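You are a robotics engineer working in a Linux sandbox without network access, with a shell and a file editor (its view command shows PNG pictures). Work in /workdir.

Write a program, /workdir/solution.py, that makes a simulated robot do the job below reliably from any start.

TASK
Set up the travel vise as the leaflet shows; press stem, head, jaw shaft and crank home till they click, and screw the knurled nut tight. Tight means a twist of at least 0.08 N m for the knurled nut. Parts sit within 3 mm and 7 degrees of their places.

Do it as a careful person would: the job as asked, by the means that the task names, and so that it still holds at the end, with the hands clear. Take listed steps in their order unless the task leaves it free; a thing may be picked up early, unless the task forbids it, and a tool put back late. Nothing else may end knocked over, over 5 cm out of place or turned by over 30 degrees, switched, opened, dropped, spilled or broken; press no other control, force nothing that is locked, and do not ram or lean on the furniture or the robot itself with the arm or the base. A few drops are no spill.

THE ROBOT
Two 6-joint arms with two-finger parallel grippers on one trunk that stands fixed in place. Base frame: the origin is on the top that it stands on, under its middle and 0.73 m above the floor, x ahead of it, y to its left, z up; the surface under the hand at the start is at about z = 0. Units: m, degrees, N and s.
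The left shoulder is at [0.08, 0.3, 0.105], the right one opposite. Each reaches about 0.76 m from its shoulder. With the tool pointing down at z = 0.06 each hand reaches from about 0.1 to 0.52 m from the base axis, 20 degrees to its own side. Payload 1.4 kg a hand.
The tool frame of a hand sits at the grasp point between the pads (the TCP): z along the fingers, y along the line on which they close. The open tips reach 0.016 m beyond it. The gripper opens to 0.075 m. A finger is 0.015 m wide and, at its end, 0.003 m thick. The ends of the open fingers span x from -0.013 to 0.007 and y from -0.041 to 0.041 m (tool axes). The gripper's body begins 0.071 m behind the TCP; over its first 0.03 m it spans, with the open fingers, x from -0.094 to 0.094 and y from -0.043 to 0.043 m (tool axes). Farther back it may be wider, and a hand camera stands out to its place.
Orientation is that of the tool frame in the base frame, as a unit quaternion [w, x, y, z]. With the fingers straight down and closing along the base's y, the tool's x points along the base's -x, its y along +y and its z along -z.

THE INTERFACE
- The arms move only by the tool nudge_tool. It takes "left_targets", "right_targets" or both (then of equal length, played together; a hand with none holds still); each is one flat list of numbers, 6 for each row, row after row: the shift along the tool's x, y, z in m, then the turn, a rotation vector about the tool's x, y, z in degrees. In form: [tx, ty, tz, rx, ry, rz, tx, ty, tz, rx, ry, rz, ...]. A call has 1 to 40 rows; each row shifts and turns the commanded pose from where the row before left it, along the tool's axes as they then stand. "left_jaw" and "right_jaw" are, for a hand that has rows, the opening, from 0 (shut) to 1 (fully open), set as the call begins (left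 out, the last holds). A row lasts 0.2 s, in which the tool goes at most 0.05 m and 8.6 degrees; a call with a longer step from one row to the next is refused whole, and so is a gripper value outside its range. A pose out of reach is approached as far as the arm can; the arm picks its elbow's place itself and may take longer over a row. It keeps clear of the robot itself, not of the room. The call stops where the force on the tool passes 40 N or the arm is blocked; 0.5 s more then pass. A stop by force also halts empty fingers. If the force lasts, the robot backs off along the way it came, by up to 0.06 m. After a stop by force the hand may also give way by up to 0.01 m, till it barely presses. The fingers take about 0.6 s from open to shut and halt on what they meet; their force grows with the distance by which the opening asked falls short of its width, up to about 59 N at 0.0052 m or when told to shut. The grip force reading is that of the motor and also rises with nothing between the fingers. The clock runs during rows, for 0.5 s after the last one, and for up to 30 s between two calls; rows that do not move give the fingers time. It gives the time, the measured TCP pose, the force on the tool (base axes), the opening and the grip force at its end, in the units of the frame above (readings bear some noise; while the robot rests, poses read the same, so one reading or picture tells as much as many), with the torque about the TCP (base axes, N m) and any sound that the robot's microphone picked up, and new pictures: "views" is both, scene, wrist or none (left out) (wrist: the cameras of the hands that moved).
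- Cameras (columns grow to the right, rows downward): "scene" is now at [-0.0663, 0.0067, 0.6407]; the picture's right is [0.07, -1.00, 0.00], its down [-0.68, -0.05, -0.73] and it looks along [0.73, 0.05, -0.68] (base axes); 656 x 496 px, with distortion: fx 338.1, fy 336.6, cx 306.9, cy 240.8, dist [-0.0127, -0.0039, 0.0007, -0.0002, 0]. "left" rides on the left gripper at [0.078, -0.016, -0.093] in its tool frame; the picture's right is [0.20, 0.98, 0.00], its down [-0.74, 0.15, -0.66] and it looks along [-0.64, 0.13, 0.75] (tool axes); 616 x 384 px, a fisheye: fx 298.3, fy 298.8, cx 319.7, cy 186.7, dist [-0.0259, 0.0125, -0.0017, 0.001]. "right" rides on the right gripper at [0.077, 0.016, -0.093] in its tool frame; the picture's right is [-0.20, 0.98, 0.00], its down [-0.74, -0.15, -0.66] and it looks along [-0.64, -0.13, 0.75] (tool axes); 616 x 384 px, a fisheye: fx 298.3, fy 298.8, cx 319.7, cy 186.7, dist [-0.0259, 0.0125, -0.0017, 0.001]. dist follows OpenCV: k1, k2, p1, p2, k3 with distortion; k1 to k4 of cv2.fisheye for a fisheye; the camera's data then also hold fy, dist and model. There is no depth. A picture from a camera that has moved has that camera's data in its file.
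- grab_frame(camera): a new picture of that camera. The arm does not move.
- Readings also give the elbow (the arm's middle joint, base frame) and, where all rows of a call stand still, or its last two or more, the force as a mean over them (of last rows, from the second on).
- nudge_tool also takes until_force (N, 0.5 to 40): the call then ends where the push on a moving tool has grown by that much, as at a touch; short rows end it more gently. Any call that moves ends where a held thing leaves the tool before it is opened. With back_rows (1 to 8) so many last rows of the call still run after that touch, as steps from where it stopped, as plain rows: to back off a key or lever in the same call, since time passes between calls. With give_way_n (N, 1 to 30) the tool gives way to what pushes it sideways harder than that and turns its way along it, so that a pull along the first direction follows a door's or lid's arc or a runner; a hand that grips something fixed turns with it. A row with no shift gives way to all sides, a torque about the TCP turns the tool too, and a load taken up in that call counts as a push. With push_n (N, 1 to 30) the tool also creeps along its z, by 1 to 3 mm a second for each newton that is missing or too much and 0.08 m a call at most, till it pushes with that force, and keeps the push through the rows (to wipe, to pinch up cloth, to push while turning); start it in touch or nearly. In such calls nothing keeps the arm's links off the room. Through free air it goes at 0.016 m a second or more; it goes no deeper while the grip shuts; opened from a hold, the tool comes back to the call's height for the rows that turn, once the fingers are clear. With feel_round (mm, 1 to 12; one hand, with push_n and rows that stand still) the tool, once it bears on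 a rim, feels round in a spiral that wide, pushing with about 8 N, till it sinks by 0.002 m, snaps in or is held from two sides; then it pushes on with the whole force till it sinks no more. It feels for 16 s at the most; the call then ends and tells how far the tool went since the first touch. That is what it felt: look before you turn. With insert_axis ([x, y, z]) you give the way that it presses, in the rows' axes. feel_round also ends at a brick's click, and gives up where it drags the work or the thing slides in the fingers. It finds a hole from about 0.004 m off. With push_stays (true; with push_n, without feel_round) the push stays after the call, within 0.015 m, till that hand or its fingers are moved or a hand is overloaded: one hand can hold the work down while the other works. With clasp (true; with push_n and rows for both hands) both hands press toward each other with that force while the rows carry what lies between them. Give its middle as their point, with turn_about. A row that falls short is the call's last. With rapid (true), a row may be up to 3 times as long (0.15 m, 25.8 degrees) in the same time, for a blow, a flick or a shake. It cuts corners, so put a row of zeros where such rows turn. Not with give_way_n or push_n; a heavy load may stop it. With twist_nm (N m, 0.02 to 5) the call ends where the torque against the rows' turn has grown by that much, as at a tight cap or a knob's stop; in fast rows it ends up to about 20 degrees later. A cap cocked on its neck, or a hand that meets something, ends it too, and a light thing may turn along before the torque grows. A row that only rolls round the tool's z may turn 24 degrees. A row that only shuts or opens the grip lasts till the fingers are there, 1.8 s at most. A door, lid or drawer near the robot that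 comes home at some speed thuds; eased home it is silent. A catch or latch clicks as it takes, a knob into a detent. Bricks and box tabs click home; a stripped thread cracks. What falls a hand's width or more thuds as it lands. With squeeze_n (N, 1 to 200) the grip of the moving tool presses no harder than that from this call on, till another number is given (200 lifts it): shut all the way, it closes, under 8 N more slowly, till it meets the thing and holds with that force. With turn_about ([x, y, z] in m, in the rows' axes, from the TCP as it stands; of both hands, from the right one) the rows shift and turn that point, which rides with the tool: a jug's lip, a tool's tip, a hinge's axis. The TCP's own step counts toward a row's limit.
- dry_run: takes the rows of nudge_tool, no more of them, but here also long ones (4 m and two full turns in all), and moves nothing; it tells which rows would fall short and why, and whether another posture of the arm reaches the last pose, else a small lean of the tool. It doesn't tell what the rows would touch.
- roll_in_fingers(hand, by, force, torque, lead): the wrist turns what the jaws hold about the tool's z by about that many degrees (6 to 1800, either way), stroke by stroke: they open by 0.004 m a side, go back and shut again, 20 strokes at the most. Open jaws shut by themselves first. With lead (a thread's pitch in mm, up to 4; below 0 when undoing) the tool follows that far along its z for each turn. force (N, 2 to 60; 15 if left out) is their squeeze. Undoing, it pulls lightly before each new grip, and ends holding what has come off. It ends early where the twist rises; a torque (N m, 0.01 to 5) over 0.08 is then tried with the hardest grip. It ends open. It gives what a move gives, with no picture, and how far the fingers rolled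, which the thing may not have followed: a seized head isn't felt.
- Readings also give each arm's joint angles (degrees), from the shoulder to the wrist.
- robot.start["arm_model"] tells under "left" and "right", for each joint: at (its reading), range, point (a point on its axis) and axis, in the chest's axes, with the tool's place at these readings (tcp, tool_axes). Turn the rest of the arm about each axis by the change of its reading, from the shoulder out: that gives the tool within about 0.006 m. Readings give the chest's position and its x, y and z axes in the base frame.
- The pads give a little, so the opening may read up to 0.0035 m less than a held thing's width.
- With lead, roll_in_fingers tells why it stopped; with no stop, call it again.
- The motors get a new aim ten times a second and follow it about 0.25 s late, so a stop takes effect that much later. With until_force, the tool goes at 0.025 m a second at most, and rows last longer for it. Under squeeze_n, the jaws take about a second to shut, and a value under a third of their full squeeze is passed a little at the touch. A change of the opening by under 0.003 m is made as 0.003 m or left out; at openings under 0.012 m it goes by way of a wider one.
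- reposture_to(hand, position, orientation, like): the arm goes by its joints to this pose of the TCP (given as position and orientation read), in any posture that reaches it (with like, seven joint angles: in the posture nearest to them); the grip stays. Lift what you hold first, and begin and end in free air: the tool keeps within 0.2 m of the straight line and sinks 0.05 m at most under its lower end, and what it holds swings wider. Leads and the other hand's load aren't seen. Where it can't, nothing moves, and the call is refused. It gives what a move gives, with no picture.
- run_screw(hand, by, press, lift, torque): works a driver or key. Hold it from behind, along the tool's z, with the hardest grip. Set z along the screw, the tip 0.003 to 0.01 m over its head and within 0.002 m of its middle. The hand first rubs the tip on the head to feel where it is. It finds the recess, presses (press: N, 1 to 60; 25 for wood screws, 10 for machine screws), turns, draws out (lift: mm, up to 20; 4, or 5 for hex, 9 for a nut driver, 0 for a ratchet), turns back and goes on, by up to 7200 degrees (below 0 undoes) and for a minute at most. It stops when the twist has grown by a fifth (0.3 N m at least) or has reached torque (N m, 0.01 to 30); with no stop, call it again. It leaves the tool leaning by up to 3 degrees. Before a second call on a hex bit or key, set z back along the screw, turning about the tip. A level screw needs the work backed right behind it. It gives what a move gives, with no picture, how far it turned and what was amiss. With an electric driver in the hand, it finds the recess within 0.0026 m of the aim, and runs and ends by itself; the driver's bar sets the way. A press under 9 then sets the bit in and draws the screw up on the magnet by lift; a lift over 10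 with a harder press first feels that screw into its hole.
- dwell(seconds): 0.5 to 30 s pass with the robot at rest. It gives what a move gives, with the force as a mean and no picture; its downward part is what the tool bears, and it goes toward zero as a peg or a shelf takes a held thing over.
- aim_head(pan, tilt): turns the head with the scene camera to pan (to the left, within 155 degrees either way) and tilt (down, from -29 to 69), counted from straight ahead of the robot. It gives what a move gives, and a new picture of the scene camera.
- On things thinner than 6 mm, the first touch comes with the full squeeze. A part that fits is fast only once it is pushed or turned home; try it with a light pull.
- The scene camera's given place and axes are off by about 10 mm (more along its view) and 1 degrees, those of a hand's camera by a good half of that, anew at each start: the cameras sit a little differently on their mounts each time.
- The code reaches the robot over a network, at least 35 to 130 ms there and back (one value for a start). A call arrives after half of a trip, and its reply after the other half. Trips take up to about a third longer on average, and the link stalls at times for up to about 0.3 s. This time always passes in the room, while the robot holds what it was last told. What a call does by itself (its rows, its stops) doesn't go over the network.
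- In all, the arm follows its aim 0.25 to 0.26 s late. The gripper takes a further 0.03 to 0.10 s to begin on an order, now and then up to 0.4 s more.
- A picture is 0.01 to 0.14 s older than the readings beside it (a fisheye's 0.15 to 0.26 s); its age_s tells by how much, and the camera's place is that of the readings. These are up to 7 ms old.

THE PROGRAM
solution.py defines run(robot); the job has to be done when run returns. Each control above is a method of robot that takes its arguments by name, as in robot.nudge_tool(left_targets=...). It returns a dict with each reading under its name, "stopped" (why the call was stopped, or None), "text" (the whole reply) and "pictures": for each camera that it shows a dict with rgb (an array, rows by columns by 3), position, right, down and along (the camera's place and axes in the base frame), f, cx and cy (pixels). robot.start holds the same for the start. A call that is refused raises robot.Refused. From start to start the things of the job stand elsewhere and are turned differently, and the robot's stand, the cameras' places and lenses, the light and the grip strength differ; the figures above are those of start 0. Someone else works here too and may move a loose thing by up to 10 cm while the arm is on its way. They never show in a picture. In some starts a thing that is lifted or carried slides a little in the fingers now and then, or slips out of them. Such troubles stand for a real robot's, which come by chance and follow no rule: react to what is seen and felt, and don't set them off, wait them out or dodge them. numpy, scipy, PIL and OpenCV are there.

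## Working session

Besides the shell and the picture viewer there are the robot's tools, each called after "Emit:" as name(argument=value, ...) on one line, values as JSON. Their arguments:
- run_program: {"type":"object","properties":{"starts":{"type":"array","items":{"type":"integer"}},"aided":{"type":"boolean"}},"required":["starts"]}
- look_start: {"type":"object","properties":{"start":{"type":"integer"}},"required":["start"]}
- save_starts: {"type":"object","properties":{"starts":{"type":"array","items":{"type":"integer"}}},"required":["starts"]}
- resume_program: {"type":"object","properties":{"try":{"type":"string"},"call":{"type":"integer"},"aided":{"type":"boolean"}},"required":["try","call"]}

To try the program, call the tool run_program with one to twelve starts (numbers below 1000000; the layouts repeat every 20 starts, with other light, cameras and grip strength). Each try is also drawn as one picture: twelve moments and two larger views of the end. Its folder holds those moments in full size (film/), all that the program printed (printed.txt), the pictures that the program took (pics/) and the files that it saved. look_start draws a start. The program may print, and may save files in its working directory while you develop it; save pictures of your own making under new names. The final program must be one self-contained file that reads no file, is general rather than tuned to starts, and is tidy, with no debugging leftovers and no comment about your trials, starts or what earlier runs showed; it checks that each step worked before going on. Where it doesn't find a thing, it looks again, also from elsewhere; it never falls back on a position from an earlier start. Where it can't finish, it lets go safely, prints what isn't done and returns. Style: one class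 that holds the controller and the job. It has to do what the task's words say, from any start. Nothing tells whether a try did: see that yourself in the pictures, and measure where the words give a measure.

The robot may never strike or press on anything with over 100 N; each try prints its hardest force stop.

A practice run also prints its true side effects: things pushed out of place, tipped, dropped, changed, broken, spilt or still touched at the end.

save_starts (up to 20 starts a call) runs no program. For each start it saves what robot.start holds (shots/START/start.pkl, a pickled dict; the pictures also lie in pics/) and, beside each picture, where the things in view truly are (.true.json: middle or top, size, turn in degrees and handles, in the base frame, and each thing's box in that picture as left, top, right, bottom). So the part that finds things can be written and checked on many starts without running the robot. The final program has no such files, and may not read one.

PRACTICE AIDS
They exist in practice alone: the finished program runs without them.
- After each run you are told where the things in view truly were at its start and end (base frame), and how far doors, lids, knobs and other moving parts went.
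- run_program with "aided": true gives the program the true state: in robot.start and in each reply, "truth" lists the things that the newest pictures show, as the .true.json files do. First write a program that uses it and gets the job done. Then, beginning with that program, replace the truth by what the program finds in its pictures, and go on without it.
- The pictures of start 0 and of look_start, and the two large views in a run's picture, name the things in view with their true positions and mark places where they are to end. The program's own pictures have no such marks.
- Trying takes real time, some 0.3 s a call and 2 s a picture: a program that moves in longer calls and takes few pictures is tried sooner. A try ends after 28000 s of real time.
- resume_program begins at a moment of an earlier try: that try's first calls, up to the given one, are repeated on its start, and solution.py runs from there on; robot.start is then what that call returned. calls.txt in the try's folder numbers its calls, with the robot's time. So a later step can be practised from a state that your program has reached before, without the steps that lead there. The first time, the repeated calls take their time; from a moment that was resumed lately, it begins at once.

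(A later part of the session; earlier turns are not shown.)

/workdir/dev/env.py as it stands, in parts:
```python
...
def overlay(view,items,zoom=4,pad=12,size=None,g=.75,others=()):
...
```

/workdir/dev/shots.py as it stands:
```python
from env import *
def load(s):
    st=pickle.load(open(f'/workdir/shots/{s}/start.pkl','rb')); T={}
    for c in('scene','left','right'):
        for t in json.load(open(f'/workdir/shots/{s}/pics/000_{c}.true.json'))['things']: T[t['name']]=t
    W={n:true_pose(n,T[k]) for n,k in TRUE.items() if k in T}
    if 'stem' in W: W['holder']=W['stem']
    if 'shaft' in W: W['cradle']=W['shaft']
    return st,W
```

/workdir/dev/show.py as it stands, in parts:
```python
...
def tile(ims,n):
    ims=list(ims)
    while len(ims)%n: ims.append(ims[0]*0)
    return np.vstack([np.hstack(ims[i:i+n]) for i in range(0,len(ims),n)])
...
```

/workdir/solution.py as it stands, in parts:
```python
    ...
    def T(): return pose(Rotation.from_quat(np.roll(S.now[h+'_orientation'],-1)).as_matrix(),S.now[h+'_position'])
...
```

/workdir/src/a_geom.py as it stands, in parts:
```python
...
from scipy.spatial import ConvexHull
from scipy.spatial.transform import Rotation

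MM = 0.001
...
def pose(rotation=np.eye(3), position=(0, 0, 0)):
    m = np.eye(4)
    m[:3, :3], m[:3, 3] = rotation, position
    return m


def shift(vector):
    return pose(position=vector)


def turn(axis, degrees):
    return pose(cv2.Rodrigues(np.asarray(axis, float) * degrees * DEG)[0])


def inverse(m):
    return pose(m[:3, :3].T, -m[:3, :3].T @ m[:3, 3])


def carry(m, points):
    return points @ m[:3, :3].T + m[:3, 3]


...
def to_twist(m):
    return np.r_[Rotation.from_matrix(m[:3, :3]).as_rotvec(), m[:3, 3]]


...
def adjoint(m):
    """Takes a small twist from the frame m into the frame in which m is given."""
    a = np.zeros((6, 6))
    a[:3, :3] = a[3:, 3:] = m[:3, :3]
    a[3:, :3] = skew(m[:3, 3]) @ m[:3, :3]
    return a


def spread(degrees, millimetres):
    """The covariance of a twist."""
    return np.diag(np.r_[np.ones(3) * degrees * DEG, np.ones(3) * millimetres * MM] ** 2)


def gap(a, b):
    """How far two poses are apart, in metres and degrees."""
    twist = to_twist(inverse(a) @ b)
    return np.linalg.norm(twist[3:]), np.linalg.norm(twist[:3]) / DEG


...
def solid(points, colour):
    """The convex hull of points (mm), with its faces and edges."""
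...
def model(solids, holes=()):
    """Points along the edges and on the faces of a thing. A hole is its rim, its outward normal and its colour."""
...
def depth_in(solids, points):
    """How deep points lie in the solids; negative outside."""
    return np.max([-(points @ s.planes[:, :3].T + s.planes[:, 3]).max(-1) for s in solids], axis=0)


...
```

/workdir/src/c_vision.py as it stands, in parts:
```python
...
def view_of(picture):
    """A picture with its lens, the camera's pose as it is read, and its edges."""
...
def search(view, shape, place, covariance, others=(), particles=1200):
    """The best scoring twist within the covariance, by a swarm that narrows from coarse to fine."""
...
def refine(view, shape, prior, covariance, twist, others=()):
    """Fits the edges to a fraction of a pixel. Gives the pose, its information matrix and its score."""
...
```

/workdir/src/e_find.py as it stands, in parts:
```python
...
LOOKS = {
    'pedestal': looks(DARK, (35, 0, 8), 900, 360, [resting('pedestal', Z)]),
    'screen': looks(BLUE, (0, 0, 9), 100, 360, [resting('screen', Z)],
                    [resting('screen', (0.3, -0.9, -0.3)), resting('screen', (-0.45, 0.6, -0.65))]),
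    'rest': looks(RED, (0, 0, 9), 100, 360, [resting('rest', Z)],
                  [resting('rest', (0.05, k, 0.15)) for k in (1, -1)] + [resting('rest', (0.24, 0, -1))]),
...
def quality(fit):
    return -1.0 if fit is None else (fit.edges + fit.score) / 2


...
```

```bash
cd /workdir; cat >> src/e_find.py <<'E'
def find_leaflets(view, camera, others):
    """The poses of the boards that stand behind the parts."""
    back, shape, fits = inverse(camera), MODELS['leaflet'], []
    for x, y in itertools.product((0.47, 0.55, 0.63), np.arange(-0.4, 0.7, 0.07)):
        covariance = spread([0.7, 0.7, 2], [30, 25, 4])
        twist, value = search(view, shape, back @ shift([x, y, 0]), covariance, others, particles=300)
        if value > 0.5:
            fit = refine(view, shape, back @ shift([x, y, 0]), covariance, twist, others)
            if quality(fit) > 0.6 and fit.seen.share > 0.4:
                fits.append(fit)
    found = []
    for fit in sorted(fits, key=lambda fit: -quality(fit)):
        if all(gap(fit.place, other.place)[0] > 0.42 for other in found):
            found.append(fit)
    return found


E
cat > src/f_grips.py <<'E'
# ---------------------------------------------------------------- grips and fits

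PAD = np.array([0, 0, 9]) * MM
WIDEST = 0.075


def balls(solids, slacks):
    """Balls (centre, radius) that cover the solids and stand out from each by its slack (mm) at most."""
    found = []
    for s, slack in zip(solids, np.broadcast_to(slacks, len(solids)) * MM):
        low, high = s.corners.min(0), s.corners.max(0)
        step = max(slack, (np.prod(high - low) / 2500) ** (1 / 3))
        grid = np.array(list(itertools.product(*(np.linspace(a, b, int((b - a) / step) + 3) for a, b in zip(low, high)))))
        points = np.vstack([grid[depth_in([s], grid) > -1e-6], s.corners])
        radii = depth_in([s], points) + slack
        covers = cdist(points, points) <= radii[:, None]
        bare = np.ones(len(points), bool)
        while bare.any():
            best = np.argmax(covers[:, bare].sum(1))
            found.append(np.r_[points[best], radii[best]])
            bare &= ~covers[best]
    return np.array(found)


FINGER_BALLS = balls(FINGERS[1], [1.8, 3.5, 6])
LINK_BALLS = {hand: {k: balls(solids, 9 if k == 6 else 16) for k, solids in LINKS[hand].items()} for hand in LINKS}
LOAD_BALLS = {name: balls(MODELS[name].solids, 7 if name == 'pedestal' else 3) for name in LOOKS}


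def hand_balls(hand, opening):
    finger_balls = FINGER_BALLS + [0, opening / 2, 0, 0]
    return np.vstack([LINK_BALLS[hand][6], finger_balls, finger_balls * [1, -1, 1, 1]])


def distance_to(solids, place, spheres, reach=0.06):
    """The least distance between solids and each of a stack of sets of balls, up to a reach."""
    centres, radii = carry(inverse(place), spheres[..., :3]), spheres[..., 3]
    least = np.full(radii.shape, reach)
    for s in solids:
        outside = np.maximum(s.corners.min(0) - centres, centres - s.corners.max(0))
        near = outside.max(-1) < radii + reach
        apart = np.maximum(np.linalg.norm(np.maximum(outside[near], 0), axis=1) - 1e-9, -depth_in([s], centres[near]))
        least[near] = np.minimum(least[near], apart - radii[near])
    return least.min(-1)


def grips(name, *pinches):
    """The tool's poses in a part's frame for pinches: a point (mm), the directions across, the width, a cost."""
    found = []
    face = np.array([(x, 0, z) for z in np.arange(-10, 16.5, 2) for x in np.linspace(7, max(0.88 * z - 18.4, -28), 9)])
    face[:, 0] = np.minimum(face[:, 0], 7) * MM
    face[:, 2] *= MM
    for point, directions, width, cost in pinches:
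        for across, sign, angle in itertools.product(directions, (1, -1), range(0, 360, 10)):
            start = Rotation.align_vectors([sign * across, Z if abs(across[2]) < 0.9 else X], [Y, Z], [1e3, 1])[0]
            tool = pose(start.as_matrix(), np.array(point) * MM) @ turn(Y, angle) @ shift(-PAD)
            pads = carry(tool, np.vstack([face + k * Y * width * MM / 2 for k in (1, -1)]))
            found.append((tool, width * MM, cost, depth_in(MODELS[name].solids, pads).max() < 0.6 * MM))
    poses, widths, costs, fitting = map(np.array, zip(*found))
    return Record(poses=poses[fitting], widths=widths[fitting], costs=costs[fitting])


def around(axis, first, angles):
    return [turn(axis, angle)[:3, :3] @ first for angle in angles]


LEVEL = around(Z, X, range(0, 180, 15))
GRIPS = {
    'pedestal': grips('pedestal', ((0, 0, 21), LEVEL, 29.6, 0)),
    'stem': grips('stem', ((0, 0, 68), (X, Y), 10, 0), ((0, 0, 98), (X, Y), 10, 0.5)),
    'sleeve': grips('sleeve', ((0, 0, 22), LEVEL, 22, 0)),
    'rest': grips('rest', ((0, 0, 10.5), (Y,), 22, 0), ((0, 0, 14), (X,), 22, 2)),
    'screen': grips('screen', ((0, 0, 10.5), (Y,), 22, 0), ((0, 0, 14), (X,), 22, 2), ((85, 46.3, 52), (Y,), 3.6, 2)),
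    'head': grips('head', ((0, 0, -1), (Y,), 22, 0), ((-1.5, 0, 0), (X,), 41, 0.5)),
    'shaft': grips('shaft', ((17, 0, 3.5), (Y,), 14, 0), ((34.6, 0, 0), (Y,), 18, 0.5)),
    'crank': grips('crank', ((-8, 0, 0), (Y,), 20, 0), ((-6, 0, -14), (Z,), 48, 1), ((-6.9, 0, 0), (X,), 13.8, 1)),
    'nut': grips('nut', ((0, 0, 11), LEVEL, 18, 0)),
}


def fit_on(parent, seat, way, travel, mouth, force=0, turns=1):
    """Where (mm) a part sits on another, the way and the travel by which it gets there, the point of it that meets
    the other first, the force that it takes, and in how many turns about z it may sit."""
    return Record(parent=parent, seats=[shift(np.array(seat) * MM) @ turn(Z, k * 360 / turns) for k in range(turns)],
                  way=way, travel=travel * MM, mouth=np.array(mouth) * MM, force=force)


FITS = {
    'stem': fit_on('pedestal', (0, 0, 8), -Z, 24, (0, 0, 0), 30, 4),
    'sleeve': fit_on('pedestal', (0, 0, 32), -Z, 88, (0, 0, 0), 0, 4),
    'rest': fit_on('pedestal', (0, 0, 68), -Z, 52, (0, 0, 0)),
    'screen': fit_on('pedestal', (0, 0, 81), -Z, 39, (0, 0, 0)),
    'head': fit_on('pedestal', (0, 0, 128), -Z, 20, (0, 0, -27.8), 30),
    'shaft': fit_on('head', (19, 0, 0), -X, 51.3, (-51.3, 0, 0), 30),
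    'crank': fit_on('head', (-22, 0, 0), X, 10.3, (0, 0, 0), 30),
    'nut': fit_on('head', (0, 0, 10.3), -Z, 7.3, (0, 0, 0), 0, 12),
}


E
sed -i 's/^from scipy.spatial.transform import Rotation/from scipy.spatial.distance import cdist\nfrom scipy.spatial.transform import Rotation/' src/a_geom.py
cd dev; time python3 - <<'E'
import time;t=time.time()
from shots import *
print(time.time()-t,len(FINGER_BALLS),{k:len(v) for k,v in LINK_BALLS['left'].items()},{k:len(v) for k,v in LOAD_BALLS.items()},{k:len(v.poses) for k,v in GRIPS.items()})
ims=[]
for s in range(20):
    st,W=load(s); o=[]
    for h in HANDS:
        v=view_of(st['pictures'][h]); T=pose(Rotation.from_quat(np.roll(st[h+'_orientation'],-1)).as_matrix(),st[h+'_position'])
        w=st[h+'_gripper_width']
        m=model([solid((so.corners+Y*k*w/2)/MM,DARK) for k in(1,-1) for so in FINGERS[k][:2]])
        P=inverse(v.read)@T; A=adjoint(inverse(P)); C=A@spread(.6,[3,3,7])@A.T
        tw,sc=search(v,m,P,C,particles=2500); r=refine(v,m,P,C,tw)
        o.append(f"{r.edges:.2f} {r.score:.2f} {np.round(to_twist(P@inverse(r.place))*np.r_[[57.3]*3,[1000]*3],1)}")
        if s in(0,7,8): ims.append(overlay(v,[(m,r.place)],size=(900,500)))
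    print(s,*o)
cv2.imwrite('/workdir/v/a.png',tile(ims,2))
E
```

```text
2.168785810470581 132 {0: 15, 1: 49, 2: 61, 3: 33, 6: 64} {'pedestal': 75, 'screen': 189, 'rest': 102, 'shaft': 49, 'stem': 67, 'head': 65, 'crank': 51, 'sleeve': 22, 'nut': 16} {'pedestal': 408, 'stem': 288, 'sleeve': 864, 'rest': 144, 'screen': 168, 'head': 144, 'shaft': 83, 'crank': 212, 'nut': 864}
0 0.38 0.61 [ 0.7  0.1 -0.1 -2.8  1.8 11.2] 0.42 0.62 [ 0.1  0.3 -0.1  4.9  3.2 -9.9]
1 0.44 0.54 [ 1.   0.1  0.2 -0.   0.2  9.2] 0.46 0.51 [ 1.  -0.6 -0.3 -5.3 -0.1 -7. ]
2 0.42 0.60 [ 0.1  0.1 -0.1  2.   2.8 -2.9] 0.41 0.64 [ 0.3  0.2 -0.4  1.1  4.9 -4.4]
3 0.44 0.63 [ 1.   0.  -0.2  3.8  2.1  8.4] 0.38 0.61 [ 1.2  0.2 -0.1 -1.2  4.9 11.8]
4 0.45 0.65 [ 1.   0.6  0.1  3.  -0.4 -2. ] 0.41 0.64 [ 0.9 -0.  -0.  -0.3  2.7 11.5]
5 0.48 0.68 [ 1.1  0.2 -0.2 -1.2 -9.4  2. ] 0.41 0.59 [ 0.6  0.4 -0.4  2.3  0.2 -4.6]
6 0.43 0.60 [ 0.7 -0.1  0.   0.7  2.2  4.1] 0.47 0.64 [ 0.6 -0.  -0.2 -3.7  3.3 10.2]
7 0.43 0.64 [ 0.9 -0.1  0.2 -0.9 -1.3  3.2] 0.42 0.62 [ 0.4  0.1 -0.3 -1.6  0.5  1.7]
8 0.43 0.55 [ 0.9  0.3  0.2 -2.1 -2.4  6.8] 0.41 0.63 [ 0.7 -0.6 -0.3  1.1  0.4  7.1]
9 0.41 0.58 [  0.9   0.4  -0.1   4.    1.9 -10.6] 0.38 0.61 [ 0.8  0.  -0.4 -0.4  0.9  5.8]
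10 0.44 0.63 [ 1.1  0.1 -0.1  2.2  2.4 -9.6] 0.42 0.61 [ 0.4  0.1 -0.5  0.4  1.5  5.9]
11 0.43 0.67 [ 0.9  0.4  0.1 -3.9 -1.3  5.7] 0.42 0.58 [ 0.7  0.1 -0.7  3.6  3.1 -7.9]
12 0.46 0.65 [ 0.9  0.1  0.4  2.7 -3.9 -0.3] 0.45 0.61 [ 1.1  0.3  0.5 -1.2 -0.7  2.4]
13 0.31 0.53 [  1.1   0.1   0.3  -2.6  -0.1 -13.9] 0.42 0.61 [ 0.4 -0.3 -0.8 -2.   7.6 -3.2]
14 0.48 0.67 [ 0.7 -0.1 -0.1 -5.4 -5.2 -3.1] 0.39 0.59 [ 0.8  0.4 -0.2 -0.4  2.7 -5.2]
15 0.41 0.62 [ 0.8  0.2  0.5 -2.6  3.2 11.2] 0.38 0.55 [ 0.1  0.8 -0.1  6.1  8.2 -0. ]
16 0.46 0.62 [ 0.5  0.7  0.3  2.7 -1.6 -0. ] 0.45 0.63 [ 0.5 -0.4  0.  -3.1  4.5 -3.5]
17 0.47 0.64 [ 1.   0.3  0.4  0.2 -3.4 -1.5] 0.41 0.59 [ 0.9  0.5 -0.1  2.9  3.  -6.3]
18 0.47 0.66 [ 0.8  0.7 -0.8  6.6 -2.   0.5] 0.40 0.60 [ 0.8  0.2  0.1 -0.5  2.6  4. ]
19 0.34 0.60 [ 0.4  0.1  0.2 -5.   0.7 -5.8] 0.45 0.64 [ 0.8 -0.2 -0.4 -1.1  0.4  1.8]
real	0m7.864s
user	0m12.540s
sys	0m0.603s
```

View /workdir/v/a.png

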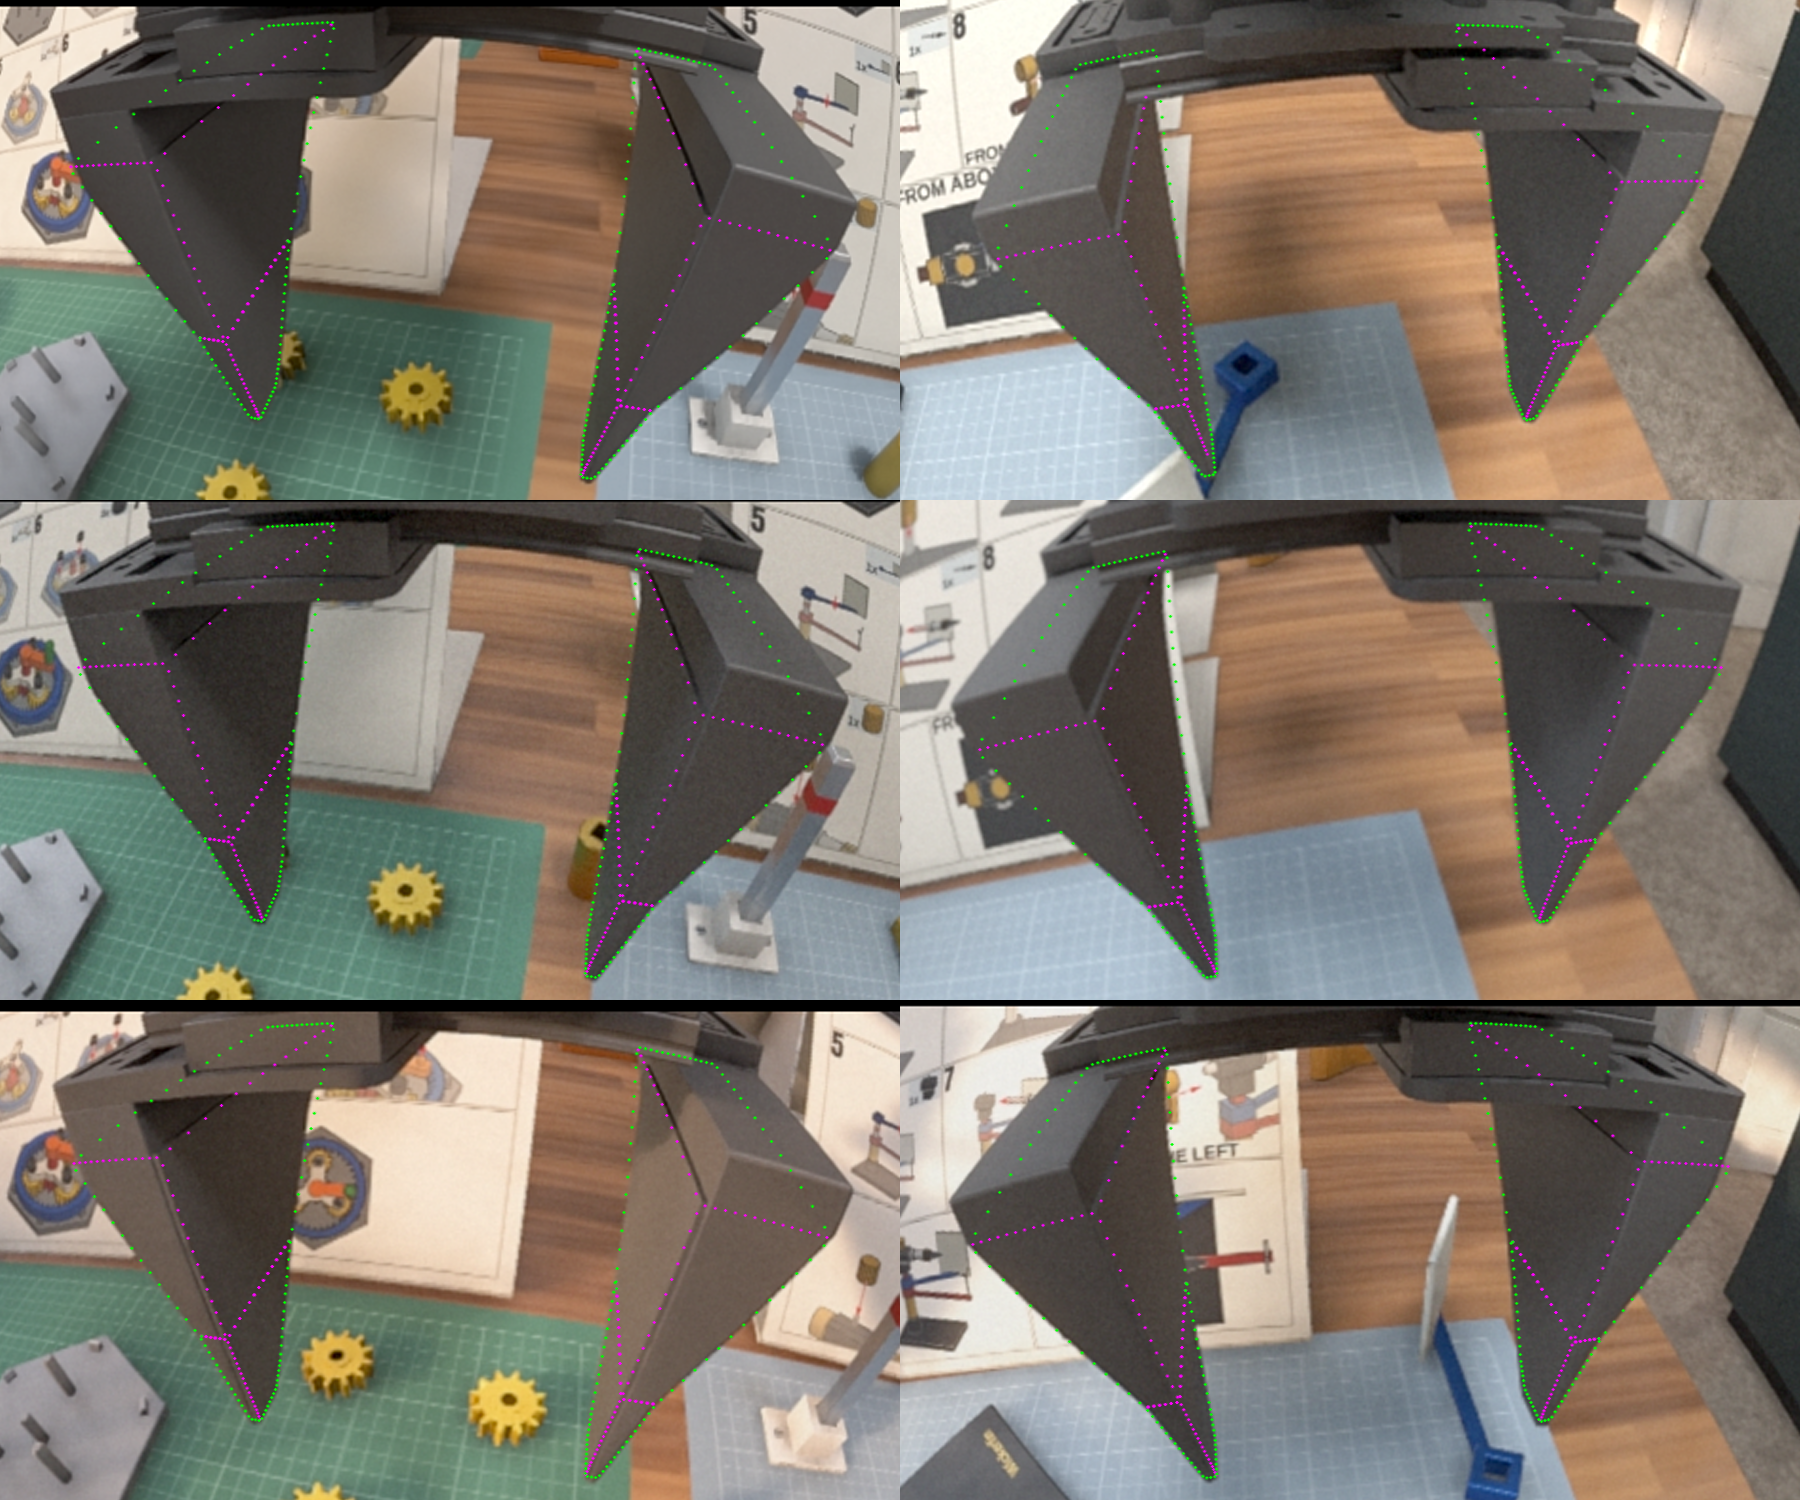

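```bash
cd /workdir/dev; cat > fing.py <<'E'
from shots import *
from scipy.spatial import cKDTree
P=dict(tf=-3.1,to=2.8,kf=-8.5,ko=3.6,nf=-27.9,ni=.9,no=7.7,nz=-10.8,mf=-44.8,mi=1.9,bf=-64,bi=2.5,bo=21.3,ti=0.0)
K=list(P); x=np.array([P[k] for k in K])
def fing(p,side):
    def section(z, far, inner, outer): return [(x, side * y, z) for x in (7.3, far) for y in (inner, outer)]
    kn=section(p.nz,p.nf,p.ni,p.no)
    return [solid(section(16,p.tf,p.ti,p.to)+section(11.2,p.kf,p.ti,p.ko)+kn,DARK),solid(kn+section(-45,p.bf,p.bi,p.bo),DARK)]
def mk(x):
    p=Record(**dict(zip(K,x))); m=model([solid((so.corners+Y*k*.0375)/MM,DARK) for k in(1,-1) for so in fing(p,k)])
    m.kinds[:]=0; keep=m.points[:,2]>-.0445
    for a in('points','tangents','left','right','lengths','colours','kinds'): setattr(m,a,getattr(m,a)[keep])
    return m
Vs=[];m=mk(x)
for s in range(20):
    st,W=load(s)
    for h in HANDS:
        v=view_of(st['pictures'][h]); T=pose(Rotation.from_quat(np.roll(st[h+'_orientation'],-1)).as_matrix(),st[h+'_position'])
        Pl=inverse(v.read)@T; A=adjoint(inverse(Pl)); C=A@spread(.35,[3.3,3.3,7])@A.T
        Vs.append([v,Pl,C,search(v,m,Pl,C,particles=2500)[0]])
for it in range(12):
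    m=mk(x); ms=[cKDTree(mk(x+0.02*e).points) for e in np.eye(len(x))]
    H=np.eye(len(x))*2; g=np.zeros(len(x)); E=[];ed=[]
    for V in Vs:
        v,Pl,C,tw=V; r=refine(v,m,Pl,C,tw); V[3]=to_twist(inverse(Pl)@r.place); s=r.seen
        Jp=np.einsum('ni,nij->nj',s.normals,s.motion)
        dd=np.stack([t.data[t.query(s.points)[1]]-s.points for t in ms],1)/0.02; dd[np.linalg.norm(dd,axis=2)>3e-3]=0
        Jx=np.einsum('nj,nkj->nk',Jp[:,3:],dd); w=r.trust*s.weights/max(6,s.weights.sum()/50)/.35**2/(1+(r.misses/.5)**2)**2
        Ci=np.linalg.inv(C);Hpp=Jp.T@(Jp*w[:,None])+Ci; Hpx=Jp.T@(Jx*w[:,None]); S=np.linalg.solve(Hpp,Hpx)
        H+=Jx.T@(Jx*w[:,None])-Hpx.T@S; g+=Jx.T@(w*r.misses)-S.T@(Jp.T@(w*r.misses)-Ci@V[3])
        E.append(to_twist(Pl@inverse(r.place))*np.r_[[57.3]*3,[1000]*3]); ed.append(r.edges)
    x+=np.clip(np.linalg.solve(H,g),-.6,.6)
E=np.array(E);print({k:round(float(a),2) for k,a in zip(K,x)},np.mean(ed),np.min(ed)); print(E[::2].mean(0),E[1::2].mean(0),E.std(0))
E
python3 fing.py
```

```text
{'tf': -3.18, 'to': 2.8, 'kf': -8.46, 'ko': 3.71, 'nf': -27.12, 'ni': 0.91, 'no': 7.39, 'nz': -9.63, 'mf': -44.8, 'mi': 1.9, 'bf': -60.19, 'bi': 3.37, 'bo': 21.78, 'ti': 0.13} 0.8049686805380858 0.7406254232589977
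[ 0.02  0.15  0.07  0.16 -1.69 -0.26] [-0.07  0.01 -0.18  0.26  1.72 -0.11] [0.22 0.2  0.35 3.4  3.38 6.77]
```

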